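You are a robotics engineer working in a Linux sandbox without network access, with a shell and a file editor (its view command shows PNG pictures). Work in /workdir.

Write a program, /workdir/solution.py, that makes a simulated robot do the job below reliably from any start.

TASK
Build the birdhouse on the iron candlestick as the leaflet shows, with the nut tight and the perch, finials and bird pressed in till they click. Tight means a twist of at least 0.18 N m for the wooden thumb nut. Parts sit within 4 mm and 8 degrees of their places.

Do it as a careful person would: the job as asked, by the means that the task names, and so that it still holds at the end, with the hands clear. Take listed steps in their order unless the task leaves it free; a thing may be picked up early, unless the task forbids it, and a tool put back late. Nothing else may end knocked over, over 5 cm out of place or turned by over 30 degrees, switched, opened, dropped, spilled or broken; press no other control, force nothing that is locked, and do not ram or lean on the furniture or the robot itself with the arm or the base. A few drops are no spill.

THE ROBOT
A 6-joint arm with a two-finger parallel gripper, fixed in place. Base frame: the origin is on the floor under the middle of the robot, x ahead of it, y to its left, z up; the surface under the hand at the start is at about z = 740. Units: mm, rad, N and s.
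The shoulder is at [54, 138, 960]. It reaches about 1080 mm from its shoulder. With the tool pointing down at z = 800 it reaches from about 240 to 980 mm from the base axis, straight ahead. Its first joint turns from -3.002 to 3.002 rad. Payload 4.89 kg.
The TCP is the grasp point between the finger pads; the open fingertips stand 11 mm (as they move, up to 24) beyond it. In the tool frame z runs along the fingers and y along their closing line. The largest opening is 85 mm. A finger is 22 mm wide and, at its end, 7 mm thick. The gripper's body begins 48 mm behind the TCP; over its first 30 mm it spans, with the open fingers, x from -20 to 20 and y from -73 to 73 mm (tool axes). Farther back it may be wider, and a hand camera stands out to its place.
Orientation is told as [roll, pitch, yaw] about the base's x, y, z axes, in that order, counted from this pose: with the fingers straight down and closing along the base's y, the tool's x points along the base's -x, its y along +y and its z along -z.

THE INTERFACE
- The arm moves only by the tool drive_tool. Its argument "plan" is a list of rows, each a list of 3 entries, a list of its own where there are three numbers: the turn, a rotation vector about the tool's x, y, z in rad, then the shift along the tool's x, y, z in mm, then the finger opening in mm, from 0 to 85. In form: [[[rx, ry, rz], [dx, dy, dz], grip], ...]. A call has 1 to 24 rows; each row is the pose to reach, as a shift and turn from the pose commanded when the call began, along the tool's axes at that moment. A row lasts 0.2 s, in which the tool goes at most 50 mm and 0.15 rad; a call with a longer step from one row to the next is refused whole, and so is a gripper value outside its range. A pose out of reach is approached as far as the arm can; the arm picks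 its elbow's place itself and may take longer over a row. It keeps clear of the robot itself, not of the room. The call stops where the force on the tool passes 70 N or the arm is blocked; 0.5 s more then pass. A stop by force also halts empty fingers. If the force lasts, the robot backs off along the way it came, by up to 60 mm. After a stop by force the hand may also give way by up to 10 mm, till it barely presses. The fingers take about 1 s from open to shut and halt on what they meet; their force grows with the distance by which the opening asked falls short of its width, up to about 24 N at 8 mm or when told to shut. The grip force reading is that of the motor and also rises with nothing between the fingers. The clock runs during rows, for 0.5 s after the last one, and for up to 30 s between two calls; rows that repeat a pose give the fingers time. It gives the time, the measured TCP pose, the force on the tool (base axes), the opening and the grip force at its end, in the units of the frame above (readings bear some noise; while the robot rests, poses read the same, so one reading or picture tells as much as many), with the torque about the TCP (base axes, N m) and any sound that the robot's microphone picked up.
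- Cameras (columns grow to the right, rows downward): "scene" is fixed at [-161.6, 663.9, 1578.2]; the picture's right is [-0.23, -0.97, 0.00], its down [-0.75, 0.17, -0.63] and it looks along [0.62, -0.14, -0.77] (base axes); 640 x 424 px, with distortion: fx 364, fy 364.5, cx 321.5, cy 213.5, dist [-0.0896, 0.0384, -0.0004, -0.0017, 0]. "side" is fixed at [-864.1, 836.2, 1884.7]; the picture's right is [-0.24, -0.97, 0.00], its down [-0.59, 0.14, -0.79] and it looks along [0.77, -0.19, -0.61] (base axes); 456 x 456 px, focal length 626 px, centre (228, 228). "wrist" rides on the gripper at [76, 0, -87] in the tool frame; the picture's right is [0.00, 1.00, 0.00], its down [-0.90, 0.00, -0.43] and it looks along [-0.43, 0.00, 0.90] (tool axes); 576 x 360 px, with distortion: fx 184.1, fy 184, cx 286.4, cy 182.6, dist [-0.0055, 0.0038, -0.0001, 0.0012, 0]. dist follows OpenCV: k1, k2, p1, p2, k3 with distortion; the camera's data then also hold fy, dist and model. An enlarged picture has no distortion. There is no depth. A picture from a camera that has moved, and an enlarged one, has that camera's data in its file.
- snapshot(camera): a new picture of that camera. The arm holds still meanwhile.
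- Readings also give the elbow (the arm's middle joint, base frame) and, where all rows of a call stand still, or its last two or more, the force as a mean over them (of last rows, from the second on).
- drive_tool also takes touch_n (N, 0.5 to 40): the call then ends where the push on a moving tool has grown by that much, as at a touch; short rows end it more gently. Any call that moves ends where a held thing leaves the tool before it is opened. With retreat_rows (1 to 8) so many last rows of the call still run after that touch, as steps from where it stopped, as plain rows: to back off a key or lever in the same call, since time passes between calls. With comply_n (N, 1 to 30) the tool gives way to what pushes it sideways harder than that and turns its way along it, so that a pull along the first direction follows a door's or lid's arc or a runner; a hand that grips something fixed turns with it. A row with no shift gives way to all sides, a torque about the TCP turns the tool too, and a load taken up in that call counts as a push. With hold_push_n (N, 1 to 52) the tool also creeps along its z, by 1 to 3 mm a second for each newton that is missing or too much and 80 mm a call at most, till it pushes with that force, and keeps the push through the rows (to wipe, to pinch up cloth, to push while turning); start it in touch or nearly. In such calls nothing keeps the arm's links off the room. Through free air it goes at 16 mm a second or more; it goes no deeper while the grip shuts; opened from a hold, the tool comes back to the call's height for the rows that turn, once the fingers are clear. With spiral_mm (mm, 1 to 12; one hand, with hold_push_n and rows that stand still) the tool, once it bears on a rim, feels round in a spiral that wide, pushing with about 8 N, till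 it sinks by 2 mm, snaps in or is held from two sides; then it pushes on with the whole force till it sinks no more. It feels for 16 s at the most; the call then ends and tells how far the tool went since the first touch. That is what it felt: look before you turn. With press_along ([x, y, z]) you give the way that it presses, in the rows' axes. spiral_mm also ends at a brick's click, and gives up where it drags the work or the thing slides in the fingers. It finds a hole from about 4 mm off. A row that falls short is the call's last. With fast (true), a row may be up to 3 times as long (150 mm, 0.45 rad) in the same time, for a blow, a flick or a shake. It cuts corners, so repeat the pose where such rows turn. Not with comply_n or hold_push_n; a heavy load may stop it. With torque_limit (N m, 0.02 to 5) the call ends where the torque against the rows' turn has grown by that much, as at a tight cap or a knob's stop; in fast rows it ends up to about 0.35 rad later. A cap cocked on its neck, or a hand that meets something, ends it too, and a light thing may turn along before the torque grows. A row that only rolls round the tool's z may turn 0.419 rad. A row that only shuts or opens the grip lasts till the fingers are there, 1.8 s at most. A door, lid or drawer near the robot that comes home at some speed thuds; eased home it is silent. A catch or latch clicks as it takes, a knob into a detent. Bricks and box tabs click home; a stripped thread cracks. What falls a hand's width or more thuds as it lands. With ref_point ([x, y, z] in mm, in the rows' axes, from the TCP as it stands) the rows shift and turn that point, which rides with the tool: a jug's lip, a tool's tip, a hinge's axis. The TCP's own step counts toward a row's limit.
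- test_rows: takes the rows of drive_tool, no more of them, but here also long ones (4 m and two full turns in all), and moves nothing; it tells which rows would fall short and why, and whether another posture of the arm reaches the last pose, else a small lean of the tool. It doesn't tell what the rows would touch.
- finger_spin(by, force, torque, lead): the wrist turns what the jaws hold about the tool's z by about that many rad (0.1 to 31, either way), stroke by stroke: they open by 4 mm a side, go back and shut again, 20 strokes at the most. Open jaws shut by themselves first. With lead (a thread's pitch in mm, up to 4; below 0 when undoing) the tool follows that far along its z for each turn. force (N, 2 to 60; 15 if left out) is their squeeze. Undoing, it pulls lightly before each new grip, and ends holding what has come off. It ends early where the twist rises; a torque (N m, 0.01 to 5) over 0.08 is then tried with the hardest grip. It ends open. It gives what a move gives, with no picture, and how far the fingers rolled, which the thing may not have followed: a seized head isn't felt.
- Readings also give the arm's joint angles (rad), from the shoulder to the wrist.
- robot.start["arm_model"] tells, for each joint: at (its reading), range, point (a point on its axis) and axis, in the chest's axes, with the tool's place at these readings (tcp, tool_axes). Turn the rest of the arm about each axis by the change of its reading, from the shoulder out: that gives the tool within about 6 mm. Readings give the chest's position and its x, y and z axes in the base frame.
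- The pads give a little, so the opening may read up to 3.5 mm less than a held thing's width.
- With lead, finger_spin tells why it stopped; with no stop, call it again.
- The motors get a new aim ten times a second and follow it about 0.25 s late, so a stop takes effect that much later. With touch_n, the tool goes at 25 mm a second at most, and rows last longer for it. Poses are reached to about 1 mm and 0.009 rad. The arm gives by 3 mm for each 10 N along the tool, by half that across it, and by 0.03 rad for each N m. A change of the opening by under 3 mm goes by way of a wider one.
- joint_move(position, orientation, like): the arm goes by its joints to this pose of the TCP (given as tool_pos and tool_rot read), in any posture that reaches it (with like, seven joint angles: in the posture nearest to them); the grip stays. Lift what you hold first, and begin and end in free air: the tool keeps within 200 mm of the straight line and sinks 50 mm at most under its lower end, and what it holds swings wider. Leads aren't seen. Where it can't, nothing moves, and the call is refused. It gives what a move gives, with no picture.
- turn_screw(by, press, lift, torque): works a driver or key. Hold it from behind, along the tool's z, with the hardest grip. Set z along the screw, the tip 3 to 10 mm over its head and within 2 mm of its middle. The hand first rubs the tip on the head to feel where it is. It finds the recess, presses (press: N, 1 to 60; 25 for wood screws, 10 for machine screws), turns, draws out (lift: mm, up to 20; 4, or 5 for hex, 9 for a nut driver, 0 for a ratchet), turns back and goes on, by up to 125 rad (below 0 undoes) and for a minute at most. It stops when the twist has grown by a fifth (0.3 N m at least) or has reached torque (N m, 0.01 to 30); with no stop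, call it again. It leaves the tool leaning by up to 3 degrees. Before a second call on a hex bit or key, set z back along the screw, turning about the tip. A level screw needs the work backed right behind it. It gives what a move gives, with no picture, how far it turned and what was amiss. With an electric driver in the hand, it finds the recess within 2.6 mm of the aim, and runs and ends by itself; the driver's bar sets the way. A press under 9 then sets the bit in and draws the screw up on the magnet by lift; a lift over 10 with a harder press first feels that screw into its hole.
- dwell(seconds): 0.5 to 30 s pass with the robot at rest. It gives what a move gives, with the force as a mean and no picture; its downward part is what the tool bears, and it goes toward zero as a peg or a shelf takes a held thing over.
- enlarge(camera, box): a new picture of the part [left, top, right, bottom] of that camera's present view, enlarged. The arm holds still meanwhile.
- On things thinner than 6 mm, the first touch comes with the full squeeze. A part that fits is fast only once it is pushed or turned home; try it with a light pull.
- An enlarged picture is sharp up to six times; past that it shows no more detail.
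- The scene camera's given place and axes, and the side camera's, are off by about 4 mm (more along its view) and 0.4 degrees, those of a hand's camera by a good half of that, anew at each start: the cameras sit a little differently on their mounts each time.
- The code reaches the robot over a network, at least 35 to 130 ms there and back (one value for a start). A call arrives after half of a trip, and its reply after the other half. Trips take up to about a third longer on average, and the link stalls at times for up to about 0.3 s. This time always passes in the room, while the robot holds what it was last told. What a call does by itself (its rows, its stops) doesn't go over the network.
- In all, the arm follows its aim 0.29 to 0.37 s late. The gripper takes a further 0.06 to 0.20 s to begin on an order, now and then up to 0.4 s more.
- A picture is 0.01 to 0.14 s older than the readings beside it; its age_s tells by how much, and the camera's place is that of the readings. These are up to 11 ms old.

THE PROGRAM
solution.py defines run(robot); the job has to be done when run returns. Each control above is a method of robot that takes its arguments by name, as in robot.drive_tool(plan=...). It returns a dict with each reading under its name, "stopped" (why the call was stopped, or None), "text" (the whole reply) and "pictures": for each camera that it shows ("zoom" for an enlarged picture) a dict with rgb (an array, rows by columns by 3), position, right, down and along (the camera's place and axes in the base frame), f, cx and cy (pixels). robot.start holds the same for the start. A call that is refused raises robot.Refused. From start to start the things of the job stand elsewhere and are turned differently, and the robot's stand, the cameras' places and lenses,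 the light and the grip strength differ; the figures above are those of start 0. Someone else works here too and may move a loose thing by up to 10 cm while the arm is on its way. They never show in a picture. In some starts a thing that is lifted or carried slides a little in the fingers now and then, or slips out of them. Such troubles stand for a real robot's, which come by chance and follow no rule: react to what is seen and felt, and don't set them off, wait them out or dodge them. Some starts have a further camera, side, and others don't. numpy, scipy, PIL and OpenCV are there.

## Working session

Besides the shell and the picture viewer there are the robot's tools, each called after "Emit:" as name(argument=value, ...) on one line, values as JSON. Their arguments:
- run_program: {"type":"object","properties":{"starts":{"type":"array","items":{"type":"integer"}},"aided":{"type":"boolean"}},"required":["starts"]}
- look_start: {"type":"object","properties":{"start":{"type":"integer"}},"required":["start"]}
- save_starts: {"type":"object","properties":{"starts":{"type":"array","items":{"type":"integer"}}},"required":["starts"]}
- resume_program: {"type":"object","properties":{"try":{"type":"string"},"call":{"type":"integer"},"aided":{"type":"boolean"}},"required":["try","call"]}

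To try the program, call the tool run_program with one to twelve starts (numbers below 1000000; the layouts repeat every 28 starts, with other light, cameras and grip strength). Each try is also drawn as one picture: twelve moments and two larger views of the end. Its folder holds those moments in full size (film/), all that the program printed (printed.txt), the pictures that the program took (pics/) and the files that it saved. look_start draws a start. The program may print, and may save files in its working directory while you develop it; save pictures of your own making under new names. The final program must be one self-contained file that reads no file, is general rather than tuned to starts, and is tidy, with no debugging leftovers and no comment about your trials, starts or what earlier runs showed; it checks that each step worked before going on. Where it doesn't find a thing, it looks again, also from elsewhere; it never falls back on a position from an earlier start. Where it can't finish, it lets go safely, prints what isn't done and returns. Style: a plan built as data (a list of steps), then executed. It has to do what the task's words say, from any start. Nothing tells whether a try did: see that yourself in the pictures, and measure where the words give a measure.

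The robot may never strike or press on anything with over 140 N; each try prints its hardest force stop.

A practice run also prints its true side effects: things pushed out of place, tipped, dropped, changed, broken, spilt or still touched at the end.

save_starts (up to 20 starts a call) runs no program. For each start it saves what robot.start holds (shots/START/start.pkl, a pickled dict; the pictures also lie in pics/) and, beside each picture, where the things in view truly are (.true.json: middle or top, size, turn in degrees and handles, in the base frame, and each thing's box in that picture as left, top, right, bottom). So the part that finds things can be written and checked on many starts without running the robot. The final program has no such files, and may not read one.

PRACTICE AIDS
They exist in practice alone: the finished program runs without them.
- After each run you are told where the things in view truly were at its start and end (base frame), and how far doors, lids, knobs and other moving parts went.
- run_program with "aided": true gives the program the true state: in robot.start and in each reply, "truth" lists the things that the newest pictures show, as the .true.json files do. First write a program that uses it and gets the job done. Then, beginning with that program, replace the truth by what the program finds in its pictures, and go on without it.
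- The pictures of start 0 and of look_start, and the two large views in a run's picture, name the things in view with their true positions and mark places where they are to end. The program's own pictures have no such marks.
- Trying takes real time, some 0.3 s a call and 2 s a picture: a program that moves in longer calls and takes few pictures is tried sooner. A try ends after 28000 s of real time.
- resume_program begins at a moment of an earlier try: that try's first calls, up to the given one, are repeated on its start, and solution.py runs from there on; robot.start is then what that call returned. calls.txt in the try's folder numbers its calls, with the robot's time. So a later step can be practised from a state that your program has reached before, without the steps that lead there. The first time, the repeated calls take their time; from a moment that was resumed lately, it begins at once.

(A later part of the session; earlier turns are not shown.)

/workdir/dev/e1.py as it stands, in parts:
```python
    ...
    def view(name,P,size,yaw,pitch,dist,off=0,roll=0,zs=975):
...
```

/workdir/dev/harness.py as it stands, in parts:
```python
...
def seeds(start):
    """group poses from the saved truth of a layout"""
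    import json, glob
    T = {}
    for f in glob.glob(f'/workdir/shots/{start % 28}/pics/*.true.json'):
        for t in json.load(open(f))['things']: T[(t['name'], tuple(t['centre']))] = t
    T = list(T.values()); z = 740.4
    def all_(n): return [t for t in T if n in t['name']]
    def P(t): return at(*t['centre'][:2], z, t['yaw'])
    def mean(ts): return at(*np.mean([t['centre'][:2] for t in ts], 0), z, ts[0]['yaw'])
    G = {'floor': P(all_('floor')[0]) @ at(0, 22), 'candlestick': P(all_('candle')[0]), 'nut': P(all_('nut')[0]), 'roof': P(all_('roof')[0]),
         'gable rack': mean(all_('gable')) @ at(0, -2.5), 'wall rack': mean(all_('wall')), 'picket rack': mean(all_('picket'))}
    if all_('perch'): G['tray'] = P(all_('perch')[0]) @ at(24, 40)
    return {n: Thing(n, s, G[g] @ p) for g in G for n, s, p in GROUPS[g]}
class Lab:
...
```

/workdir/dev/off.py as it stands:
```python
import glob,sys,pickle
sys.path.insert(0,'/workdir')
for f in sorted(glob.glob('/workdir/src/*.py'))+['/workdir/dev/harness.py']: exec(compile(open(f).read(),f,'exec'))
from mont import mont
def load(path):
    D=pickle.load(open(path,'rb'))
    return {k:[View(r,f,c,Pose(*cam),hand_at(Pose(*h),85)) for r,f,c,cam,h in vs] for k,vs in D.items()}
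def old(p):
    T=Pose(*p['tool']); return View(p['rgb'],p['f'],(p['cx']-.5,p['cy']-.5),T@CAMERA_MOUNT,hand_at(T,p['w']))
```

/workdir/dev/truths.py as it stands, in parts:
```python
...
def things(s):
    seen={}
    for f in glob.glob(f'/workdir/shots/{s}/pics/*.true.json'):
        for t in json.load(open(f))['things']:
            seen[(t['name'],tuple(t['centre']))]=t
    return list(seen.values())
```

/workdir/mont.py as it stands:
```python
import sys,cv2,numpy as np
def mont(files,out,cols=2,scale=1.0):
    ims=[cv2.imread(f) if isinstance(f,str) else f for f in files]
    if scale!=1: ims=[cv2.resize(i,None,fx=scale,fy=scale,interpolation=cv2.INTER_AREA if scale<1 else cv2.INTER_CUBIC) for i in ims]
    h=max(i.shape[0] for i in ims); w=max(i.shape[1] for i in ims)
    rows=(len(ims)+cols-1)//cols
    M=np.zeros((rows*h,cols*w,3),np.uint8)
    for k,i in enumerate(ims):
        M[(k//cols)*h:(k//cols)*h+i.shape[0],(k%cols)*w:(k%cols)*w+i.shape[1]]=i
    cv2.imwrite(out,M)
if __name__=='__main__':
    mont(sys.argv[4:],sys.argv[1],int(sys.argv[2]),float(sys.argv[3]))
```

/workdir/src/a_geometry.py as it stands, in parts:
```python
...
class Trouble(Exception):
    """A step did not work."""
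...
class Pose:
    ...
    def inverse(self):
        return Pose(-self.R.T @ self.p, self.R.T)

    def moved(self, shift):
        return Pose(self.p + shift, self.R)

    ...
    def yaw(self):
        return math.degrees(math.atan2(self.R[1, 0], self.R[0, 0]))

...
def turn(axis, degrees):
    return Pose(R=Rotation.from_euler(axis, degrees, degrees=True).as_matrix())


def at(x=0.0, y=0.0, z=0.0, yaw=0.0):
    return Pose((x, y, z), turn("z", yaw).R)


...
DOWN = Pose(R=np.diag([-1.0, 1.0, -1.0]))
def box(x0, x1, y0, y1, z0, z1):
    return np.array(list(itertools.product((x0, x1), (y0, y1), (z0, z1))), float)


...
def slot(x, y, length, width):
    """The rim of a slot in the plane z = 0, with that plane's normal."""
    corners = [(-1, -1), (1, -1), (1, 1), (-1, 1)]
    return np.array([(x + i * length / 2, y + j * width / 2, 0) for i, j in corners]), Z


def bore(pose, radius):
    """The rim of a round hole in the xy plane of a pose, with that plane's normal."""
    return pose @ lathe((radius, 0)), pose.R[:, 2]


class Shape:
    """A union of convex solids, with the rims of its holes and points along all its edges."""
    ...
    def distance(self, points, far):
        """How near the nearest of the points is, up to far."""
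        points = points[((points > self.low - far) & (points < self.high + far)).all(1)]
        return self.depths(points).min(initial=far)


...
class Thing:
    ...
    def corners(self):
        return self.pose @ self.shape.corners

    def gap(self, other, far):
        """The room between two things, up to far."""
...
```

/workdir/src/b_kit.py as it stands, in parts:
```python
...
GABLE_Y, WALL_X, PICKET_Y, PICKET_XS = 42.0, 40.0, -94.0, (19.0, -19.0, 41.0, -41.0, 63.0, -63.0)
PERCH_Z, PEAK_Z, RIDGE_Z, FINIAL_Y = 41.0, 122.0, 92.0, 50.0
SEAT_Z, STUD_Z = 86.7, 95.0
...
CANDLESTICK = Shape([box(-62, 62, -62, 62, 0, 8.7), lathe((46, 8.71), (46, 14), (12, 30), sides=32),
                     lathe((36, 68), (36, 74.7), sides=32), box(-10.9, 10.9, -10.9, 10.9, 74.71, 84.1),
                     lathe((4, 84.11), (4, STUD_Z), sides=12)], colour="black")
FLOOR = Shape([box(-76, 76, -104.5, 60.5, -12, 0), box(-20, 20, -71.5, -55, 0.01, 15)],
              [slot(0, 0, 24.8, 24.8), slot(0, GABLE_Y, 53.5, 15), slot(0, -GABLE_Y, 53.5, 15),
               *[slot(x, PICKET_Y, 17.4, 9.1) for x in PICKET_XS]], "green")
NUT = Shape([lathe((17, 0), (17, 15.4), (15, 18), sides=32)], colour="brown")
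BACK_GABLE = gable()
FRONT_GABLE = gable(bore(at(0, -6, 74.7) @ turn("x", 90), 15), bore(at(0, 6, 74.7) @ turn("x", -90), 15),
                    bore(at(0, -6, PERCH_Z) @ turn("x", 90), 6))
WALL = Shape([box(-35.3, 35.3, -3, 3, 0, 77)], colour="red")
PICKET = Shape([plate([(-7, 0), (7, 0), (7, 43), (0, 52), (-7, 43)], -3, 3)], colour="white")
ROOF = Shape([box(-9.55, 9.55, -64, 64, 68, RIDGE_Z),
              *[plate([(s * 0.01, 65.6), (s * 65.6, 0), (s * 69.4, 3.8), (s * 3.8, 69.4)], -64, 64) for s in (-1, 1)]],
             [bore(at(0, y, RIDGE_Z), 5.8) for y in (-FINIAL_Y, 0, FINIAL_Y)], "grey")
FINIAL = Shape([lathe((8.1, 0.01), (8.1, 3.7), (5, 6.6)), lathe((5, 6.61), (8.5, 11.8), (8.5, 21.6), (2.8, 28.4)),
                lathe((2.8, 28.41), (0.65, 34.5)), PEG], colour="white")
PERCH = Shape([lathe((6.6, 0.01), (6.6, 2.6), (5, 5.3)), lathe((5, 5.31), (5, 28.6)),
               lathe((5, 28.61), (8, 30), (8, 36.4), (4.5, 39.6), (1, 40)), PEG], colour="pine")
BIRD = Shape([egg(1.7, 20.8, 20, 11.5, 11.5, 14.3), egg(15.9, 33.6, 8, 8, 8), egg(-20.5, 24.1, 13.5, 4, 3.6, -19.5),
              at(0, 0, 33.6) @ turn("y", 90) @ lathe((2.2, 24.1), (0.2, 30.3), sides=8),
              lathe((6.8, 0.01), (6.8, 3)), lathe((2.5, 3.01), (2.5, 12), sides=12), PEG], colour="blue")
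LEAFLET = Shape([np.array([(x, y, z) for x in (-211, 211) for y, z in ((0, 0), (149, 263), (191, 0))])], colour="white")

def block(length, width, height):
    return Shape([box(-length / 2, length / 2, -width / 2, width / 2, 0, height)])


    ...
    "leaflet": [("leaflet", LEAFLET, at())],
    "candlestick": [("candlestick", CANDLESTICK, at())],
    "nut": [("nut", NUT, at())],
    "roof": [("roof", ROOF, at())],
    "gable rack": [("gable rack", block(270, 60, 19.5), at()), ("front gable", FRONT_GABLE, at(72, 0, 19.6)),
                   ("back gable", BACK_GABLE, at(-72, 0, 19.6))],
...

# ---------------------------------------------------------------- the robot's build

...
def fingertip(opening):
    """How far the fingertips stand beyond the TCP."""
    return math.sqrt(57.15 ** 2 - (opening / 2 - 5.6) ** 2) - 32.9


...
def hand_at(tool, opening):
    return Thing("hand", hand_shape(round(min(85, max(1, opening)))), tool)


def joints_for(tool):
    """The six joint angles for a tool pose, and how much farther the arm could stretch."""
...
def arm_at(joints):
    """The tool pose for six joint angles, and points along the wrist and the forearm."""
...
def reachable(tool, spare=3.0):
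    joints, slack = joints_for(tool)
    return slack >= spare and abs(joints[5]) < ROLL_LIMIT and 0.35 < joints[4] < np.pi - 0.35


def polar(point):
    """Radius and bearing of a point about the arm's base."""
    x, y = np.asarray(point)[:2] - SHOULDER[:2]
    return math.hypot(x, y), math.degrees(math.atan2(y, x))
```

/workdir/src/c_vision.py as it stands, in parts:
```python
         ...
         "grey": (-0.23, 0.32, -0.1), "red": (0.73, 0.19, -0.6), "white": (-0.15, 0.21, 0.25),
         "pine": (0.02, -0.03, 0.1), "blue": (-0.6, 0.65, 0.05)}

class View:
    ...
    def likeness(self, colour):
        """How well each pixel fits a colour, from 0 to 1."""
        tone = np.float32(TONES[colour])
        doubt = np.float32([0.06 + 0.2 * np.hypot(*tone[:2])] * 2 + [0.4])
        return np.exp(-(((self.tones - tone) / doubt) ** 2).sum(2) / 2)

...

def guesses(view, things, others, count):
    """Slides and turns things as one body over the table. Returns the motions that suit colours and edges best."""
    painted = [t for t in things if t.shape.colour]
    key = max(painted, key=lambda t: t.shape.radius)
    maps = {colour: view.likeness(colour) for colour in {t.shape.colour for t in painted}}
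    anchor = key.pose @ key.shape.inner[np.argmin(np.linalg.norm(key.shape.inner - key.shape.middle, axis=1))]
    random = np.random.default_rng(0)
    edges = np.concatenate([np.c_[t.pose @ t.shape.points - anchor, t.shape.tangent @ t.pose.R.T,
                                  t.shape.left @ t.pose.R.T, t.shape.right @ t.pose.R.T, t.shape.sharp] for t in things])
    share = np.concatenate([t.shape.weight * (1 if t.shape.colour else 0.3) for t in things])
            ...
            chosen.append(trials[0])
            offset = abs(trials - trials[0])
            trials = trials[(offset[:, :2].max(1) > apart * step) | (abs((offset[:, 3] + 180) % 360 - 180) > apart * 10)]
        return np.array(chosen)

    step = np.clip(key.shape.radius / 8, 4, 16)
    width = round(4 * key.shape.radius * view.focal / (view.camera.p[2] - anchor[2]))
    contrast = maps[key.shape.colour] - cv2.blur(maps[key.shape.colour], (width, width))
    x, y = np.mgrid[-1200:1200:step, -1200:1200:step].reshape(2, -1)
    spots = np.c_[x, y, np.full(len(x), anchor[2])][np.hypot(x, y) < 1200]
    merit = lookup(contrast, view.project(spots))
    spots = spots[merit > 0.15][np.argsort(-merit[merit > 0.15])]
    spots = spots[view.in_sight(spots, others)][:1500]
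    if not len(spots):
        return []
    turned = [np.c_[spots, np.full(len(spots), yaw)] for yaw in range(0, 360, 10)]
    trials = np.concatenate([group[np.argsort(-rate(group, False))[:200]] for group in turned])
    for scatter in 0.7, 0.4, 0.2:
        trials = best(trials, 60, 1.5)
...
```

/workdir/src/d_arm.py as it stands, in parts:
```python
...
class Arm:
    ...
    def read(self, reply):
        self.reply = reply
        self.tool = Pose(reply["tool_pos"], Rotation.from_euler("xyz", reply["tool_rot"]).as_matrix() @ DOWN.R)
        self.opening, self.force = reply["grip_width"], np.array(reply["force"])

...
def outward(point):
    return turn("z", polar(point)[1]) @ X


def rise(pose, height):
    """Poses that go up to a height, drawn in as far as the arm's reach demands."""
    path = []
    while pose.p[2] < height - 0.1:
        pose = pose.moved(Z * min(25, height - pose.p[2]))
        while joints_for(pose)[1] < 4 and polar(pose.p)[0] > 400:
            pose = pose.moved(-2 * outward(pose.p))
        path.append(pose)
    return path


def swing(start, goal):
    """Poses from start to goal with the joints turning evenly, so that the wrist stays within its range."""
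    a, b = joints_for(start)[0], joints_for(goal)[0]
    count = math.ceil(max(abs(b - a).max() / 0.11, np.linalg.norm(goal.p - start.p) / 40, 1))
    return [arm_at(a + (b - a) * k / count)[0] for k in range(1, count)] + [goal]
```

View /tmp/m2.png

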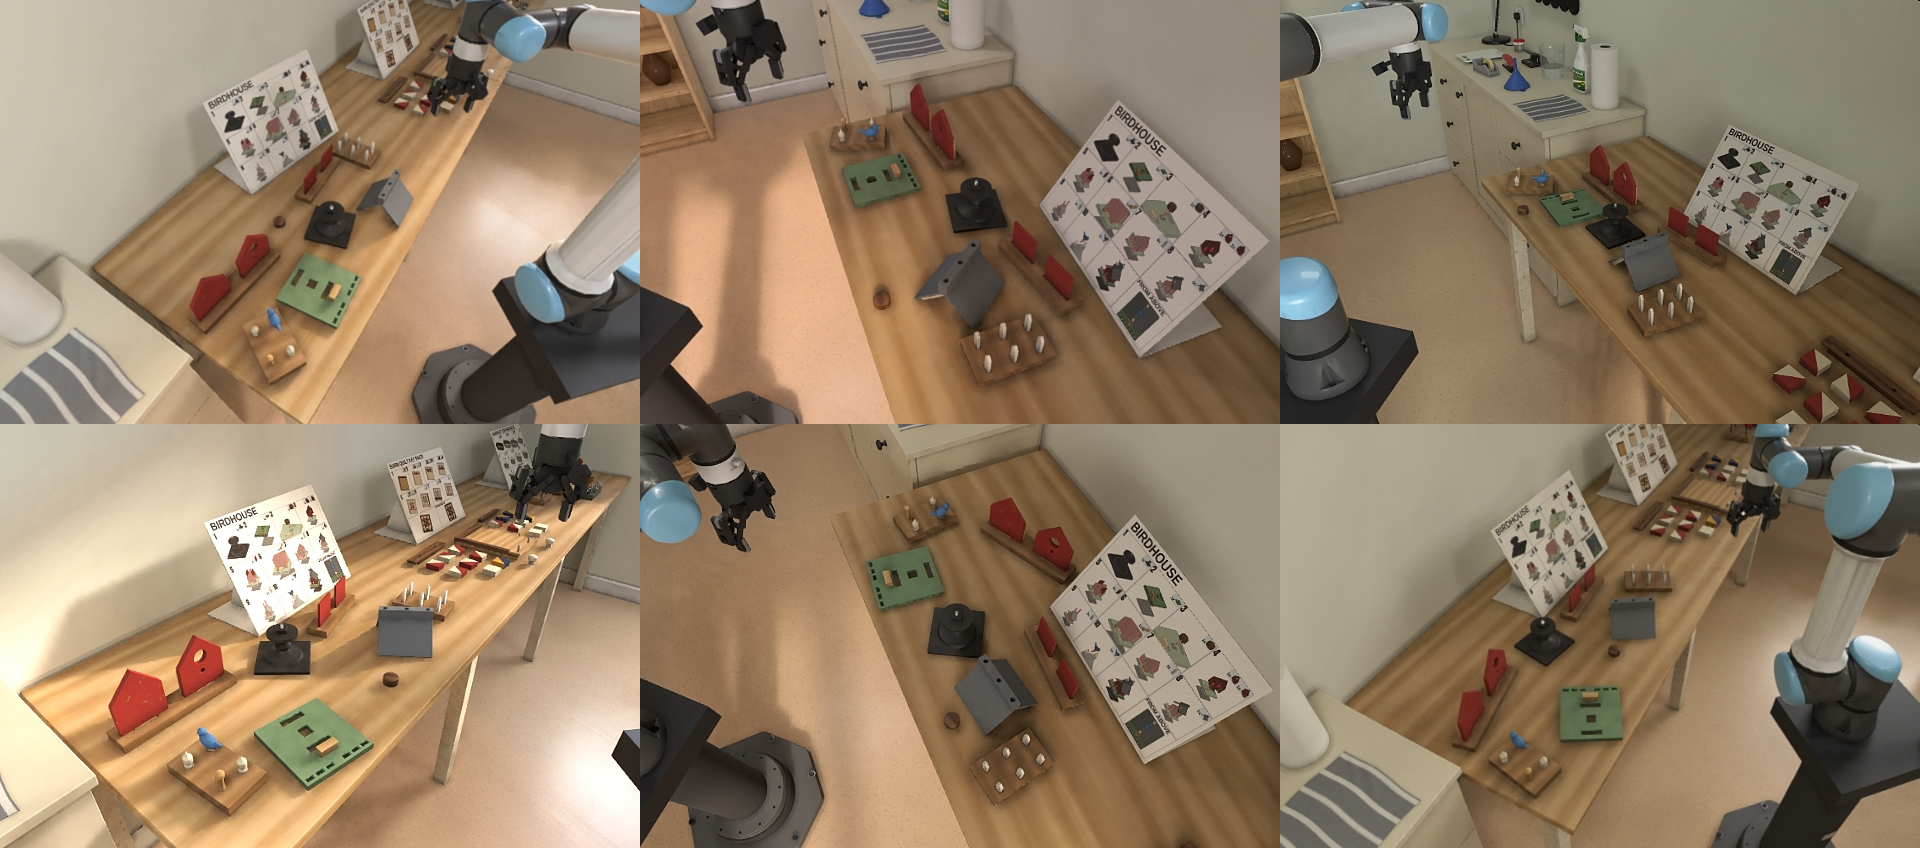

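View /workdir/shots/0/pics/000_side.png

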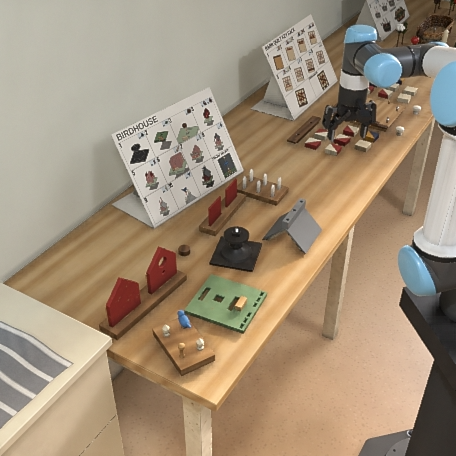

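```bash
cd /workdir && cat > /tmp/t.py <<'E'
exec(open('/workdir/dev/off.py').read())
import json
def ray(cam,uv):
    c=json.load(open(f'/workdir/shots/0/pics/000_{cam}.json')); R=np.array([c['right'],c['down'],c['along']]).T
    K=np.array([[c['f'],0,c['cx']],[0,c.get('fy',c['f']),c['cy']],[0,0,1]])
    n=cv2.undistortPoints(np.array([[uv]],float),K,np.array(c.get('dist',[0]*5),float))[0,0]; d=R@np.r_[n,1]
    return np.array(c['position']),d/np.linalg.norm(d)
(p,d),(q,e)=ray('scene',(193,359)),ray('side',(111,341))
t=np.linalg.lstsq(np.c_[d,-e],q-p,rcond=None)[0]; P=p+t[0]*d; print(P,q+t[1]*e,polar(P))
W=seeds(0)
for uv in((216,408),(100,345)):
    q,e=ray('side',uv); T=q+e*(740-q[2])/e[2]; print('table',T,polar(T))
print(W['tray'].pose, W['back gable'].pose)
E
python3 /tmp/t.py
```

```text
[114.59 862.52 845.18] [114.85 863.14 845.45] (864.2485766126892, 86.37872954037636)
table [-36.04 661.2  740.  ] (668.1379754414485, 98.26479468499575)
table [207.55 892.86 740.  ] (904.9734483847917, 80.61644972668165)
<[148.46 699.54 740.4 ] [  0.   0. -72.]> <[270.88 823.2  760.  ] [  0.   0. -49.]>
```

```bash
cd /workdir && python3 - <<'E'
p='src/b_kit.py'; s=open(p).read()
a=s.index('def block('); b=s.index("# ---------------------------------------------------------------- the robot's build")
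s=s[:a]+'''def holder(length, width, height, rims):
    return Shape([box(-length / 2, length / 2, -width / 2, width / 2, 0, height)],
                 [(loop + Z * height, normal) for loop, normal in rims])


PICKET_ROWS = list(itertools.product((-24, 24), (-50, 0, 50)))
GABLE_RACK = holder(270, 60, 19.5, [slot(x, 0, 53.5, 15) for x in (-72, 72)])
WALL_RACK = holder(210, 48, 20, [slot(x, 0, 74, 9.1) for x in (-54, 54)])
PICKET_RACK = holder(90, 150, 17.5, [slot(x, y, 17.4, 9.1) for x, y in PICKET_ROWS])
TRAY = holder(90, 138, 22, [bore(at(x, y), 5.8) for x in (-24, 24) for y in (-40, 40)])

# What stands together on the table: (name, shape, pose), the thing that carries the others first.
GROUPS = [
    [("floor", FLOOR, at(z=12))],
    [("candlestick", CANDLESTICK, at())],
    [("roof", ROOF, at())],
    [("gable rack", GABLE_RACK, at()), ("front gable", FRONT_GABLE, at(72, 0, 19.6)),
     ("back gable", BACK_GABLE, at(-72, 0, 19.6))],
    [("wall rack", WALL_RACK, at()), ("wall 1", WALL, at(-54, 0, 6)), ("wall 2", WALL, at(54, 0, 6))],
    [("leaflet", LEAFLET, at())],
    [("picket rack", PICKET_RACK, at()),
     *[(f"picket {i + 1}", PICKET, at(x, y, 6.5)) for i, (x, y) in enumerate(PICKET_ROWS)]],
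    [("tray", TRAY, at()), ("perch", PERCH, at(-24, -40, 22)), ("finial 1", FINIAL, at(24, -40, 22)),
     ("finial 2", FINIAL, at(-24, 40, 22)), ("bird", BIRD, at(24, 40, 22, 90))],
    [("nut", NUT, at())],
]

# The turns about its z that leave a part as it was.
ROUND = range(0, 360, 30)
TURNS = {NUT: ROUND, FINIAL: ROUND, PERCH: ROUND, WALL: (0, 180), PICKET: (0, 180), ROOF: (0, 180)}


'''+s[b:]
open(p,'w').write(s)

p='src/c_vision.py'; s=open(p).read()
s=s.replace('def guesses(view, things, others, count):\n    """Slides and turns things as one body over the table. Returns the motions that suit colours and edges best."""',
 'def guesses(view, things, others, region, count=6):\n    """Slides and turns things as one body over a round region of the table: (middle, radius).\n\n    Returns the motions that suit the colours and edges of the view best.\n    """')
s=s.replace('''    x, y = np.mgrid[-1200:1200:step, -1200:1200:step].reshape(2, -1)
    spots = np.c_[x, y, np.full(len(x), anchor[2])][np.hypot(x, y) < 1200]
''','''    contrast *= cv2.blur(view.likeness("wood"), (width, width)) > 0.1
    middle, radius = region
    x, y = np.mgrid[-radius:radius:step, -radius:radius:step].reshape(2, -1)
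    spots = np.c_[x + middle[0], y + middle[1], np.full(len(x), anchor[2])][np.hypot(x, y) < radius]
''')
s=s.replace('"pine": (0.02, -0.03, 0.1), "blue": (-0.6, 0.65, 0.05)}','"pine": (0.02, -0.03, 0.1), "blue": (-0.6, 0.65, 0.05), "wood": (0, 0, 0)}')
open(p,'w').write(s)
E
cat > src/e_plan.py <<'E'
# ---------------------------------------------------------------- the plan

@dataclass
class Spot:
    """A place for a part: on which thing, where on it, and how far the part slides in along its own z."""
    base: str
    pose: Pose
    depth: float


@dataclass
class Step:
    shape: Shape
    spot: Spot
    finish: str = "set"


PLAN = [
    Step(FLOOR, Spot("candlestick", at(z=SEAT_Z), 21)),
    Step(NUT, Spot("floor", at(), STUD_Z - SEAT_Z), "screw"),
    Step(BACK_GABLE, Spot("floor", at(0, GABLE_Y, 0, 180), 11)),
    Step(FRONT_GABLE, Spot("floor", at(0, -GABLE_Y), 11)),
    *[Step(WALL, Spot("floor", at(x, 0, 0, 90), 66)) for x in (WALL_X, -WALL_X)],
    Step(PERCH, Spot("front gable", at(0, -6, PERCH_Z) @ turn("x", 90), 11), "click"),
    *[Step(PICKET, Spot("floor", at(x, PICKET_Y, -11), 11)) for x in PICKET_XS],
    Step(ROOF, Spot("floor", at(z=56.4), 16)),
    *[Step(FINIAL, Spot("roof", at(0, y, RIDGE_Z), 11), "click") for y in (FINIAL_Y, -FINIAL_Y)],
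    Step(BIRD, Spot("roof", at(z=RIDGE_Z), 11), "click"),
]


# ---------------------------------------------------------------- grasps

@dataclass
class Grasp:
    """The tool's pose in a part's frame, the width held, and how much less it is liked than the best."""
    tool: Pose
    width: float
    cost: float


def pinches(point, beyond, width, tilts=(0,), leans=(0,), yaw=0, cost=0.0):
    """Grasps whose fingertips pass a point of the part by some way, with the hand either way round.

    Untilted, the fingers point down and close along y, turned by the yaw. The hand tilts about the closing line
    and leans across it.
    """
    return [Grasp(at(*point, yaw) @ turn("y", tilt) @ turn("x", lean) @ at(z=fingertip(width) - beyond, yaw=flip) @ DOWN,
                  width, cost + (tilt / 35) ** 2 + abs(lean) / 8)
            for tilt in tilts for lean in leans for flip in (0, 180)]


def edge_pinches(point, thickness, tilts, leans):
    """Grasps on the rim of a board with the hand leaning: so shallow that the board wedges without turning."""
    grasps = []
    for tilt, lean in itertools.product(tilts, leans):
        a = math.radians(abs(lean))
        depth = thickness * max(0.58, math.tan(a + 0.08))
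        middle = np.array(point) + turn("y", tilt) @ (-Z * depth / 2)
        grasps += pinches(middle, (depth * math.cos(a) - thickness * math.sin(a)) / 2,
                          thickness * math.cos(a) + depth * math.sin(a), [tilt], [lean], cost=3 + (lean / 20) ** 2)
    return grasps


def both(*angles):
    return sorted({s * a for a in angles for s in (-1, 1)})


GABLE_GRASPS = [*pinches((0, 0, 107), 11, 12, both(0, 15, 30, 45), both(0, 3)),
                *[g for s in (-1, 1) for g in pinches((s * 18, 0, 84), 6, 12, (s * 15, s * 30, s * 45), both(0, 3), cost=1)],
                *edge_pinches((0, 0, PEAK_Z), 12, both(0, 20, 40), both(10, 15, 20, 25, 30, 35, 40))]
GRASPS = {
    FLOOR: [*pinches((0, -63.2, 8), 5.5, 40, yaw=90), *pinches((0, -63.2, 8), 2, 40, both(15, 30), yaw=90, cost=1)],
    NUT: pinches((0, 0, 9), 6, 34),
    BACK_GABLE: GABLE_GRASPS,
    FRONT_GABLE: GABLE_GRASPS,
    WALL: [*[g for x in (-15, 0, 15) for g in pinches((x, 0, 66), 10, 6, both(0, 12, 24, 36), both(0, 3), cost=abs(x) / 20)],
           *edge_pinches((0, 0, 77), 6, [0], both(10, 15, 20, 25))],
    PERCH: [g for g in pinches((0, 0, 33.2), 8, 16, (30, 38, 45)) if g.tool.R[2, 0] > 0],
    PICKET: [*pinches((0, 0, 36), 8, 6), *pinches((0, 0, 36), 5, 6, both(15, 25, 35, 45, 55), both(0, 3))],
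    ROOF: pinches((0, 0, 83), 9, 19, both(0, 15, 30), both(0, 3), yaw=90),
    FINIAL: pinches((0, 0, 17), 9, 17, both(0, 12, 24, 36)),
    BIRD: pinches((1.7, 0, 20.8), 9, 23, both(0, 15, 30), both(0, 8, 16)),
}


# ---------------------------------------------------------------- keeping clear

def back_off(tool, distance):
    """The pose that far back along the fingers, drawn in as far as the arm's reach demands."""
    return drawn_in(tool @ at(z=-distance))


class Scene:
    """Where the things on the table are, and how the hand can move among them."""

    def __init__(self, table):
        self.table, self.things, self.carriers = table, {}, {}

    def others(self, *things):
        return [t for t in self.things.values() if t.name not in {thing.name for thing in things}]

    def group(self, name):
        """A thing and all that moves with it, the carrier first."""
        carrier = self.carriers[name]
        return [self.things[carrier]] + [t for t in self.others(self.things[carrier]) if self.carriers[t.name] == carrier]

    def pose_of(self, spot):
        return self.things[spot.base].pose @ spot.pose if spot.base else spot.pose

    def room(self, tool, opening, obstacles, far, load=None):
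        """The least room, up to far, round the hand, the arm's wrist and a load: (shape, pose in the hand)."""
        bodies = [hand_at(tool, opening)] + ([Thing("load", load[0], tool @ load[1])] if load else [])
        links = arm_at(joints_for(tool)[0])[1]
        gaps = [far, links[:, 2].min() - self.table - LINK_RADIUS]
        gaps += [body.corners()[:, 2].min() - self.table for body in bodies]
        for thing in obstacles:
            gaps += [body.gap(thing, far) for body in bodies]
            gaps.append(thing.shape.distance(thing.pose.inverse() @ links, far + LINK_RADIUS) - LINK_RADIUS)
        return min(gaps)

    def grasp_cost(self, part, depth, tool, width, opening):
        """How awkward it is to come to a part, grasp it and slide it out, or the reverse."""
        lifted = tool.moved(part.pose.R[:, 2] * (depth + 4))
        if not reachable(tool) or not reachable(lifted):
            return math.inf
        others, room = self.others(part), 6.0
        for pose, size, obstacles in ((tool, opening, others), (tool, width, others), (lifted, width, others),
                                      (back_off(tool, 20), opening, [part, *others])):
            room = self.room(pose, size, obstacles, room)
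            if room < 1.5:
                return math.inf
        if hand_at(tool, width + 4).gap(part, 1) < 0.5:
            return math.inf
        return posture_cost(tool) + (6 - room) / 3

    def best_grasp(self, part, depth, goal, goal_depth, limit=math.inf):
        """The best way to take a part to a goal pose.

        Returns its cost, the grasp as at the goal, and the turn by which the part must be renamed to suit it.
        """
        def cheapest(pose, slide, grasp, opening):
            best, probe = (math.inf, None), Thing(part.name, part.shape, pose)
            for spin in sorted(spins, key=lambda s: posture_cost(pose @ s @ grasp.tool)):
                tool = pose @ spin @ grasp.tool
                if posture_cost(tool) < best[0] - 0.1:
                    best = min(best, (self.grasp_cost(probe, slide, tool, grasp.width, opening), spin), key=lambda b: b[0])
            return best

        spins, best = [turn("z", a) for a in TURNS.get(part.shape, [0])], (limit, None, None)
        for grasp in sorted(GRASPS[part.shape], key=lambda g: g.cost):
            if grasp.cost < best[0] - 0.1:
                cost, first = cheapest(part.pose, depth, grasp, min(85, grasp.width + APPROACH_GAP))
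                if grasp.cost + cost < best[0]:
                    more, second = cheapest(goal, goal_depth, grasp, min(85, grasp.width + RELEASE_GAP))
                    if grasp.cost + cost + more < best[0]:
                        best = (grasp.cost + cost + more, Grasp(second @ grasp.tool, grasp.width, grasp.cost),
                                first @ second.inverse())
        return best

    def route(self, start, goal, opening, obstacles, load):
        """The lowest way from one tool pose to another that keeps well clear: up, across and down."""
        ends = [(pose, self.room(pose, opening, obstacles, 25, load)) for pose in (start, goal)]
        best = (-math.inf, None)
        for height in max(start.p[2], goal.p[2]) + np.arange(0, 330, 30):
            up, down = rise(start, height), [goal, *rise(goal, height)][::-1]
            legs, spare = [up, swing((up or [start])[-1], down[0]), down[1:]], 0.0
            for pose in itertools.chain(*legs):
                wanted = min(25, *(room - 1 + 0.2 * np.linalg.norm(pose.p - end.p) for end, room in ends))
                spare = min(spare, self.room(pose, opening, obstacles, wanted, load) - wanted)
                if spare < best[0]:
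                    break
            best = max(best, (spare, legs), key=lambda b: b[0])
            if spare > -0.1:
                break
        if best[0] < -12:
            raise Trouble("there is no clear way for the hand")
        return best[1]


APPROACH_GAP, RELEASE_GAP, LINK_RADIUS = 16.0, 7.0, 62.0


def posture_cost(tool):
    """Prefers a wrist far from its stop, the camera uppermost, and fingers that point away from the robot."""
    if not reachable(tool):
        return math.inf
    joints, slack = joints_for(tool)
    return ((joints[5] / 3) ** 4 + max(0, -tool.R[2, 0]) + max(0, 1 - slack / 12)
            + 0.5 * math.hypot(*tool.R[:2, 2]) - 0.5 * tool.R[:, 2] @ outward(tool.p))
E
python3 - <<'E'
p='/workdir/src/d_arm.py'; s=open(p).read()
s=s.replace('''def rise(pose, height):
    """Poses that go up to a height, drawn in as far as the arm's reach demands."""
    path = []
    while pose.p[2] < height - 0.1:
        pose = pose.moved(Z * min(25, height - pose.p[2]))
        while joints_for(pose)[1] < 4 and polar(pose.p)[0] > 400:
            pose = pose.moved(-2 * outward(pose.p))
        path.append(pose)
''','''def drawn_in(tool):
    """The pose, moved towards the robot as far as the arm's reach demands."""
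    while joints_for(tool)[1] < 4 and polar(tool.p)[0] > 400:
        tool = tool.moved(-2 * outward(tool.p))
    return tool


def rise(pose, height):
    path = []
    while pose.p[2] < height - 0.1:
        pose = drawn_in(pose.moved(Z * min(25, height - pose.p[2])))
        path.append(pose)
''')
open(p,'w').write(s)
p='/workdir/dev/harness.py'; s=open(p).read()
s=s.replace("    return {n: Thing(n, s, G[g] @ p) for g in G for n, s, p in GROUPS[g]}","    return {n: Thing(n, s, G[g[0][0]] @ p) for g in GROUPS if g[0][0] in G for n, s, p in g}")
open(p,'w').write(s)
E
cat > dev/p1.py <<'E'
exec(open('/workdir/dev/off.py').read())
def desc(g):
    z=g.tool.R[:,2]; y=g.tool.R[:,1]
    return 'off%2.0f lean%3.0f c%.1f'%(math.degrees(math.acos(-z[2])),math.degrees(math.asin(y[2])),g.cost)
for s in map(int,sys.argv[1:]):
    S=Scene(740.4); S.things=seeds(s); c=S.things['candlestick']; az=polar(c.pose.p)[1]
    c.pose=min((c.pose@at(yaw=k*90) for k in range(4)),key=lambda P:abs((P.yaw()+90-az-180+360)%360-180+0) if 0 else abs((P.yaw()+90-az+180)%360-180))
    done=set(); out=[]; t0=_time.time()
    for st in PLAN:
        parts=[t for t in S.things.values() if t.shape is st.shape and t.name not in done]; t=min(parts,key=lambda t:polar(t.pose.p)[0]); goal=S.pose_of(st.spot)
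        cost,g,spin=S.best_grasp(t,14 if st.shape is WALL else 11,goal,st.spot.depth)
        o=f'{t.name}: '+(f'{cost:.1f} {desc(g)}' if g else 'NONE')
        if st.shape is BACK_GABLE and cost>4:
            for yaw in(0,180):
                mid=S.things['floor'].pose@at(0,-GABLE_Y,0,yaw); c1,g1,_=S.best_grasp(t,11,mid,11); c2,g2,_=S.best_grasp(Thing(t.name,t.shape,mid),11,goal,11)
                o+=f' [via{yaw} {c1:.1f} {g1 and desc(g1)} + {c2:.1f} {g2 and desc(g2)}]'
        if cost>2.5 or s==0: out.append(o)
        t.pose=goal; done.add(t.name)
    print(s,'t%.0f'%(_time.time()-t0),' | '.join(out),flush=True)
E
(timeout 500 python3 dev/p1.py 0 1 2 3 4 5 6 > /tmp/a.txt 2>&1 & timeout 500 python3 dev/p1.py 7 8 9 10 11 12 13 > /tmp/b.txt 2>&1; wait); cat /tmp/a.txt /tmp/b.txt
```

```text
0 t7 floor: 0.0 off 0 lean  0 c0.0 | nut: 2.0 off 0 lean  0 c0.0 | back gable: 0.9 off 0 lean  0 c0.0 | front gable: 1.0 off 0 lean  0 c0.0 | wall 1: 0.9 off 0 lean  0 c0.0 | wall 2: 0.9 off 0 lean  0 c0.0 | perch: 1.5 off30 lean  0 c0.7 | picket 1: 5.1 off45 lean  2 c2.0 | picket 4: 4.1 off45 lean -2 c2.0 | picket 2: 1.9 off25 lean -0 c0.5 | picket 5: 2.0 off25 lean  0 c0.5 | picket 3: 1.4 off15 lean  0 c0.2 | picket 6: 1.4 off 0 lean  0 c0.0 | roof: 0.9 off 0 lean  0 c0.0 | finial 1: 0.1 off 0 lean  0 c0.0 | finial 2: 0.1 off 0 lean  0 c0.0 | bird: 0.2 off 0 lean  0 c0.0
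1 t7 back gable: NONE [via0 7.0 off20 lean-20 c6.5 + 1.5 off15 lean -0 c0.2] [via180 8.6 off32 lean-23 c8.0 + 1.5 off15 lean -0 c0.2] | front gable: 6.7 off20 lean-20 c6.5 | picket 1: 5.0 off45 lean  2 c2.0 | picket 4: NONE
2 t6 picket 1: 4.2 off45 lean  2 c2.0 | picket 2: 4.9 off45 lean -2 c2.0
3 t6 back gable: 6.1 off15 lean 15 c5.4 [via0 5.9 off15 lean 15 c5.4 + 1.0 off 0 lean  0 c0.0] [via180 6.1 off15 lean 15 c5.4 + 1.0 off 0 lean  0 c0.0] | front gable: 6.3 off25 lean-14 c5.8 | picket 1: 5.0 off45 lean  2 c2.0 | picket 4: 4.1 off45 lean -2 c2.0
4 t6 picket 1: 4.9 off45 lean  2 c2.0 | picket 4: 4.2 off45 lean -2 c2.0
5 t7 back gable: 3.8 off45 lean  0 c1.7 | picket 1: 4.9 off45 lean  2 c2.0 | picket 4: 4.1 off45 lean -2 c2.0
6 t7 back gable: 6.7 off25 lean-14 c5.8 [via0 6.6 off25 lean-14 c5.8 + 1.0 off 0 lean  0 c0.0] [via180 6.7 off25 lean-14 c5.8 + 0.9 off 0 lean  0 c0.0] | front gable: 8.5 off32 lean-23 c8.0 | picket 1: 4.0 off45 lean  2 c2.0 | picket 4: 4.3 off45 lean -2 c2.0
7 t7 back gable: 8.7 off32 lean 23 c8.0 [via0 8.3 off44 lean 15 c7.8 + 1.0 off 0 lean  0 c0.0] [via180 8.7 off32 lean 23 c8.0 + 0.9 off 0 lean  0 c0.0] | front gable: 6.9 off20 lean-20 c6.5 | picket 1: 3.9 off45 lean  2 c2.0 | picket 4: 4.3 off45 lean -2 c2.0
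8 t7 floor: NONE | back gable: NONE [via0 3.6 off45 lean  0 c1.7 + 3.6 off15 lean  3 c1.6] [via180 inf None + 2.6 off30 lean  3 c1.1] | picket 1: 4.0 off45 lean  2 c2.0 | picket 4: 4.2 off45 lean -2 c2.0
9 t6 back gable: 7.1 off41 lean  8 c5.8 [via0 7.3 off41 lean  8 c5.8 + 1.5 off15 lean  0 c0.2] [via180 7.2 off41 lean  8 c5.8 + 1.5 off 3 lean  3 c0.4] | front gable: 5.2 off22 lean  9 c4.8 | picket 1: 5.4 off45 lean  2 c2.0 | picket 4: 4.2 off45 lean -2 c2.0
10 t6 back gable: 6.3 off25 lean-14 c5.8 [via0 5.2 off22 lean  9 c4.8 + 1.0 off 0 lean  0 c0.0] [via180 5.8 off15 lean 15 c5.4 + 0.9 off 0 lean  0 c0.0] | front gable: 4.9 off10 lean-10 c4.5 | picket 1: 4.0 off45 lean  2 c2.0 | picket 4: 4.3 off45 lean -2 c2.0
11 t6 picket 1: 4.4 off45 lean  2 c2.0 | picket 2: 4.6 off45 lean -2 c2.0
12 t6 picket 1: 4.2 off45 lean  2 c2.0 | picket 2: 4.4 off45 lean -2 c2.0
13 t7 back gable: NONE [via0 2.9 off30 lean  3 c1.1 + 1.1 off 0 lean  0 c0.0] [via180 inf None + 0.9 off 0 lean  0 c0.0] | picket 1: 5.0 off45 lean  2 c2.0 | picket 4: NONE
```

```bash
cd /workdir && python3 - <<'E'
p='src/e_plan.py'; s=open(p).read()
s=s.replace("both(15, 25, 35, 45, 55), both(0, 3))],","both(15, 25, 35, 45, 55), both(0, 3)),\n             *pinches((0, 0, 33), 3, 14, both(35, 45, 55), yaw=90)],")
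open(p,'w').write(s)
E
cat > /tmp/t.py <<'E'
exec(open('/workdir/dev/off.py').read())
S=Scene(740.4); S.things=seeds(8); f=S.things['floor']; c=S.things['candlestick']
for g in GRASPS[FLOOR]:
    T=f.pose@g.tool; print(polar(T.p),joints_for(T),S.grasp_cost(f,0,T,40,56),[ (round(joints_for(c.pose@at(z=SEAT_Z,yaw=k*90)@g.tool)[0][5],2),round(S.grasp_cost(Thing('floor',FLOOR,c.pose@at(z=SEAT_Z,yaw=k*90)),21,c.pose@at(z=SEAT_Z,yaw=k*90)@g.tool,40,47),1)) for k in range(4)])
E
python3 /tmp/t.py; (timeout 500 python3 dev/p1.py 1 2 9 > /tmp/a.txt 2>&1 & timeout 500 python3 dev/p1.py 8 10 13 > /tmp/b.txt 2>&1; wait); cat /tmp/a.txt /tmp/b.txt
```

```text
(774.7371311582353, 65.52020451852364) (array([ 0.97,  0.89,  1.24,  2.13,  1.57, -3.03]), 151.29233534524838) inf [(np.float64(-3.06), inf), (np.float64(1.73), np.float64(0.1)), (np.float64(0.09), np.float64(0.0)), (np.float64(-1.56), np.float64(0.1))]
(774.7371311582353, 65.52020451852364) (array([0.97, 0.89, 1.24, 2.13, 1.57, 0.11]), 151.29233534524838) 2.1216523241704783e-06 [(np.float64(0.08), inf), (np.float64(-1.41), np.float64(0.0)), (np.float64(-3.05), inf), (np.float64(1.59), np.float64(0.1))]
(784.5243494968744, 65.3083170488177) (array([ 0.95,  1.33,  0.29,  1.11,  1.52, -3.06]), 8.704869271355847) inf [(np.float64(-3.08), inf), (np.float64(1.91), inf), (np.float64(0.1), np.float64(0.5)), (np.float64(-1.73), np.float64(0.8))]
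(784.5243494968744, 65.3083170488177) (array([0.95, 1.33, 0.29, 1.11, 1.52, 0.08]), 8.704869271355847) 0.764535997166043 [(np.float64(0.06), inf), (np.float64(-1.23), inf), (np.float64(-3.04), inf), (np.float64(1.41), np.float64(0.3))]
(779.8020373757522, 65.4098594721558) (array([ 0.96,  1.04,  0.89,  1.67,  1.54, -3.04]), 80.00037857828659) inf [(np.float64(-3.07), inf), (np.float64(1.81), inf), (np.float64(0.1), np.float64(0.3)), (np.float64(-1.64), np.float64(0.5))]
(779.8020373757522, 65.4098594721558) (array([0.96, 1.04, 0.89, 1.67, 1.54, 0.1 ]), 80.00037857828659) 0.25354891165117965 [(np.float64(0.07), inf), (np.float64(-1.33), inf), (np.float64(-3.04), inf), (np.float64(1.5), np.float64(0.2))]
(769.6751362770805, 65.63200141740376) (array([ 0.98,  0.82,  1.49,  2.57,  1.6 , -3.02]), 215.85688014500795) inf [(np.float64(-3.06), inf), (np.float64(1.66), np.float64(0.2)), (np.float64(0.08), np.float64(0.3)), (np.float64(-1.47), np.float64(0.2))]
(769.6751362770805, 65.63200141740376) (array([0.98, 0.82, 1.49, 2.57, 1.6 , 0.12]), 215.85688014500795) 0.2642358510415955 [(np.float64(0.09), np.float64(0.3)), (np.float64(-1.49), np.float64(0.4)), (np.float64(-3.06), inf), (np.float64(1.67), np.float64(0.5))]
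(764.9607793150889, 65.7375109523448) (array([ 0.99,  0.82,  1.67,  3.01,  1.64, -3.02]), 267.30845534890943) inf [(np.float64(-3.06), inf), (np.float64(1.58), np.float64(0.3)), (np.float64(0.07), inf), (np.float64(-1.38), np.float64(0.3))]
(764.9607793150889, 65.7375109523448) (array([0.99, 0.82, 1.67, 3.01, 1.64, 0.12]), 267.30845534890943) 0.510594004239088 [(np.float64(0.08), np.float64(0.5)), (np.float64(-1.56), np.float64(0.7)), (np.float64(-3.07), inf), (np.float64(1.76), np.float64(0.9))]
1 t8 back gable: NONE [via0 7.0 off20 lean-20 c6.5 + 1.5 off15 lean -0 c0.2] [via180 8.6 off32 lean-23 c8.0 + 1.5 off15 lean -0 c0.2] | front gable: 6.7 off20 lean-20 c6.5 | picket 1: 5.0 off45 lean  2 c2.0 | picket 4: NONE
2 t7 picket 1: 4.2 off45 lean  2 c2.0 | picket 2: 4.9 off45 lean -2 c2.0
9 t8 back gable: 7.1 off41 lean  8 c5.8 [via0 7.3 off41 lean  8 c5.8 + 1.5 off15 lean  0 c0.2] [via180 7.2 off41 lean  8 c5.8 + 1.5 off 3 lean  3 c0.4] | front gable: 5.2 off22 lean  9 c4.8 | picket 1: 5.4 off45 lean  2 c2.0 | picket 4: 4.2 off45 lean -2 c2.0
8 t9 floor: NONE | back gable: NONE [via0 3.6 off45 lean  0 c1.7 + 3.6 off15 lean  3 c1.6] [via180 inf None + 2.6 off30 lean  3 c1.1] | picket 1: 4.0 off45 lean  2 c2.0 | picket 4: 4.2 off45 lean -2 c2.0
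10 t8 back gable: 6.3 off25 lean-14 c5.8 [via0 5.2 off22 lean  9 c4.8 + 1.0 off 0 lean  0 c0.0] [via180 5.8 off15 lean 15 c5.4 + 0.9 off 0 lean  0 c0.0] | front gable: 4.9 off10 lean-10 c4.5 | picket 1: 4.0 off45 lean  2 c2.0 | picket 4: 4.3 off45 lean -2 c2.0
13 t8 back gable: NONE [via0 2.9 off30 lean  3 c1.1 + 1.1 off 0 lean  0 c0.0] [via180 inf None + 0.9 off 0 lean  0 c0.0] | picket 1: 5.0 off45 lean  2 c2.0 | picket 4: NONE
```

```bash
cd /workdir && cat > /tmp/t.py <<'E'
exec(open('/workdir/dev/off.py').read())
F=at(650,300,827,-65)
H=[Thing('floor',FLOOR,F),Thing('g',FRONT_GABLE,F@at(0,-42)),Thing('perch',PERCH,F@at(0,-48,41)@turn('x',90))]
P=Thing('p',PICKET,F@at(19,-94,-11))
for q,b in((33,3),(33,1),(30,1),(30,3),(27,3),(36,3)):
  for t in(-55,-45,-35,35,45,55,65):
    g=pinches((0,0,q),b,14,[t],yaw=90)[0]; T=P.pose@g.tool
    if (F.inverse()@T).R[1,2]<0: continue
    print(q,b,t,[[round(hand_at(T.moved(Z*u),w).gap(o,9),1) for o in H] for w,u in((14,0),(21,0),(14,15))])
print('thick')
for q,b in((36,5),(36,2),(33,2)):
  for t in(25,35,45,55):
    g=pinches((0,0,q),b,6,[t])[0]; T=P.pose@g.tool
    print(q,b,t,[[round(hand_at(T.moved(Z*u),w).gap(o,9),1) for o in H] for w,u in((6,0),(13,0),(6,15))])
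E
python3 /tmp/t.py | sed 's/np.float64//g'
```

```text
33 3 -55 [[(9.0), (9.0), (4.2)], [(9.0), (9.0), (4.1)], [(9.0), (9.0), (0.4)]]
33 3 -45 [[(9.0), (9.0), (3.9)], [(9.0), (9.0), (3.6)], [(9.0), (9.0), (-0.3)]]
33 3 -35 [[(9.0), (9.0), (3.2)], [(9.0), (9.0), (2.6)], [(9.0), (9.0), (-0.9)]]
33 1 -55 [[(9.0), (9.0), (4.5)], [(9.0), (9.0), (4.4)], [(9.0), (9.0), (1.4)]]
33 1 -45 [[(9.0), (9.0), (3.9)], [(9.0), (9.0), (3.7)], [(9.0), (9.0), (0.9)]]
33 1 -35 [[(9.0), (9.0), (3.2)], [(9.0), (9.0), (2.6)], [(9.0), (9.0), (0.1)]]
30 1 -55 [[(9.0), (9.0), (6.4)], [(9.0), (9.0), (6.5)], [(9.0), (9.0), (1.0)]]
30 1 -45 [[(9.0), (9.0), (5.7)], [(9.0), (9.0), (5.7)], [(9.0), (9.0), (0.4)]]
30 1 -35 [[(9.0), (9.0), (4.6)], [(9.0), (9.0), (4.3)], [(9.0), (9.0), (-0.2)]]
30 3 -55 [[(9.0), (9.0), (6.1)], [(9.0), (9.0), (6.1)], [(9.0), (9.0), (0.1)]]
30 3 -45 [[(9.0), (9.0), (5.7)], [(9.0), (9.0), (5.7)], [(9.0), (9.0), (-0.3)]]
30 3 -35 [[(9.0), (9.0), (4.6)], [(9.0), (9.0), (4.3)], [(9.0), (9.0), (-1.0)]]
27 3 -55 [[(6.6), (9.0), (8.6)], [(6.7), (9.0), (8.4)], [(9.0), (9.0), (0.8)]]
27 3 -45 [[(7.7), (9.0), (7.9)], [(7.8), (9.0), (7.9)], [(9.0), (9.0), (0.2)]]
27 3 -35 [[(8.9), (9.0), (6.1)], [(9.0), (9.0), (6.1)], [(9.0), (9.0), (-0.1)]]
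36 3 -55 [[(9.0), (9.0), (2.7)], [(9.0), (9.0), (2.1)], [(9.0), (9.0), (1.1)]]
36 3 -45 [[(9.0), (9.0), (2.3)], [(9.0), (9.0), (1.7)], [(9.0), (9.0), (0.3)]]
36 3 -35 [[(9.0), (9.0), (2.0)], [(9.0), (9.0), (1.1)], [(9.0), (9.0), (-0.5)]]
thick
36 5 25 [[(9.0), (-1.9), (5.0)], [(9.0), (-3.4), (5.0)], [(9.0), (3.2), (0.7)]]
36 5 35 [[(9.0), (0.4), (5.7)], [(9.0), (-1.1), (5.7)], [(9.0), (4.9), (1.0)]]
36 5 45 [[(9.0), (2.2), (5.8)], [(9.0), (0.3), (5.8)], [(9.0), (6.9), (1.9)]]
36 5 55 [[(9.0), (4.0), (6.1)], [(9.0), (2.7), (6.1)], [(9.0), (6.9), (3.1)]]
36 2 25 [[(9.0), (-0.7), (5.0)], [(9.0), (-1.8), (5.0)], [(9.0), (4.6), (2.2)]]
36 2 35 [[(9.0), (1.9), (5.7)], [(9.0), (0.3), (5.7)], [(9.0), (6.9), (3.3)]]
36 2 45 [[(9.0), (3.6), (6.4)], [(9.0), (1.8), (6.4)], [(9.0), (7.8), (4.6)]]
36 2 55 [[(9.0), (4.8), (7.3)], [(9.0), (3.6), (7.2)], [(9.0), (9.0), (5.8)]]
33 2 25 [[(9.0), (-1.8), (6.3)], [(9.0), (-2.9), (6.3)], [(9.0), (3.7), (1.8)]]
33 2 35 [[(9.0), (0.7), (7.4)], [(9.0), (-0.8), (7.4)], [(9.0), (5.7), (2.6)]]
33 2 45 [[(9.0), (2.3), (8.0)], [(9.0), (0.8), (8.0)], [(9.0), (6.9), (3.7)]]
33 2 55 [[(9.0), (4.8), (8.8)], [(9.0), (3.8), (8.8)], [(9.0), (7.2), (5.2)]]
```

```bash
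cd /workdir && python3 - <<'E'
p='src/e_plan.py'; s=open(p).read()
s=s.replace("*pinches((0, 0, 36), 5, 6, both(15, 25, 35, 45, 55), both(0, 3)),\n             *pinches((0, 0, 33), 3, 14, both(35, 45, 55), yaw=90)],","*pinches((0, 0, 35), 4, 6, both(15, 25, 35), both(0, 3)),\n             *pinches((0, 0, 34), 1.5, 6, both(45, 55), both(0, 3)), *pinches((0, 0, 29), 0, 14, both(50, 60), yaw=90)],")
s=s.replace("*pinches((0, -63.2, 8), 2, 40, both(15, 30), yaw=90, cost=1)],","*pinches((0, -63.2, 8), 2, 40, both(15, 30), yaw=90, cost=1),\n            *pinches((0, -63.2, 8), 5.5, 16.5, cost=1)],")
open(p,'w').write(s)
p='dev/p1.py'; s=open(p).read()
s=s.replace("return 'off%2.0f lean%3.0f c%.1f'%(math.degrees(math.acos(-z[2])),math.degrees(math.asin(y[2])),g.cost)","return 'off%2.0f lean%3.0f w%.0f'%(math.degrees(math.acos(-z[2])),math.degrees(math.asin(y[2])),g.width)")
s=s.replace("if cost>2.5 or s==0","if cost>2.5 and 'gable' not in t.name")
open(p,'w').write(s)
E
(timeout 500 python3 dev/p1.py 0 1 2 3 4 5 6 > /tmp/a.txt 2>&1 & timeout 500 python3 dev/p1.py 7 8 9 10 11 12 13 > /tmp/b.txt 2>&1; wait); cat /tmp/a.txt /tmp/b.txt
```

```text
0 t8 picket 1: 3.5 off35 lean  2 w6 | picket 4: 3.4 off45 lean -2 w6
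1 t8 picket 1: 3.4 off35 lean  2 w6 | picket 4: 3.6 off35 lean -2 w6
2 t7 picket 1: 3.4 off45 lean  2 w6 | picket 2: 3.7 off35 lean -2 w6
3 t7 picket 1: 3.4 off35 lean  2 w6 | picket 4: 3.3 off45 lean -2 w6
4 t7 picket 1: 3.4 off35 lean  2 w6 | picket 4: 3.5 off45 lean -2 w6
5 t7 picket 1: 3.3 off35 lean  2 w6 | picket 4: 3.3 off45 lean -2 w6
6 t8 picket 1: 3.2 off45 lean  2 w6 | picket 4: 3.5 off45 lean -2 w6
7 t8 picket 1: 3.1 off45 lean  2 w6 | picket 4: 3.5 off45 lean -2 w6
8 t9 picket 1: 3.2 off45 lean  2 w6 | picket 4: 3.4 off45 lean -2 w6
9 t7 picket 1: 3.6 off35 lean  2 w6 | picket 4: 3.4 off45 lean -2 w6
10 t8 picket 1: 3.4 off35 lean  2 w6 | picket 4: 3.5 off45 lean -2 w6
11 t7 picket 1: 3.5 off35 lean  2 w6 | picket 2: 3.7 off35 lean -2 w6
12 t7 picket 1: 3.5 off45 lean  2 w6 | picket 2: 3.6 off45 lean -2 w6
13 t8 picket 1: 3.5 off35 lean  2 w6 | picket 4: 5.4 off60 lean  0 w14
```

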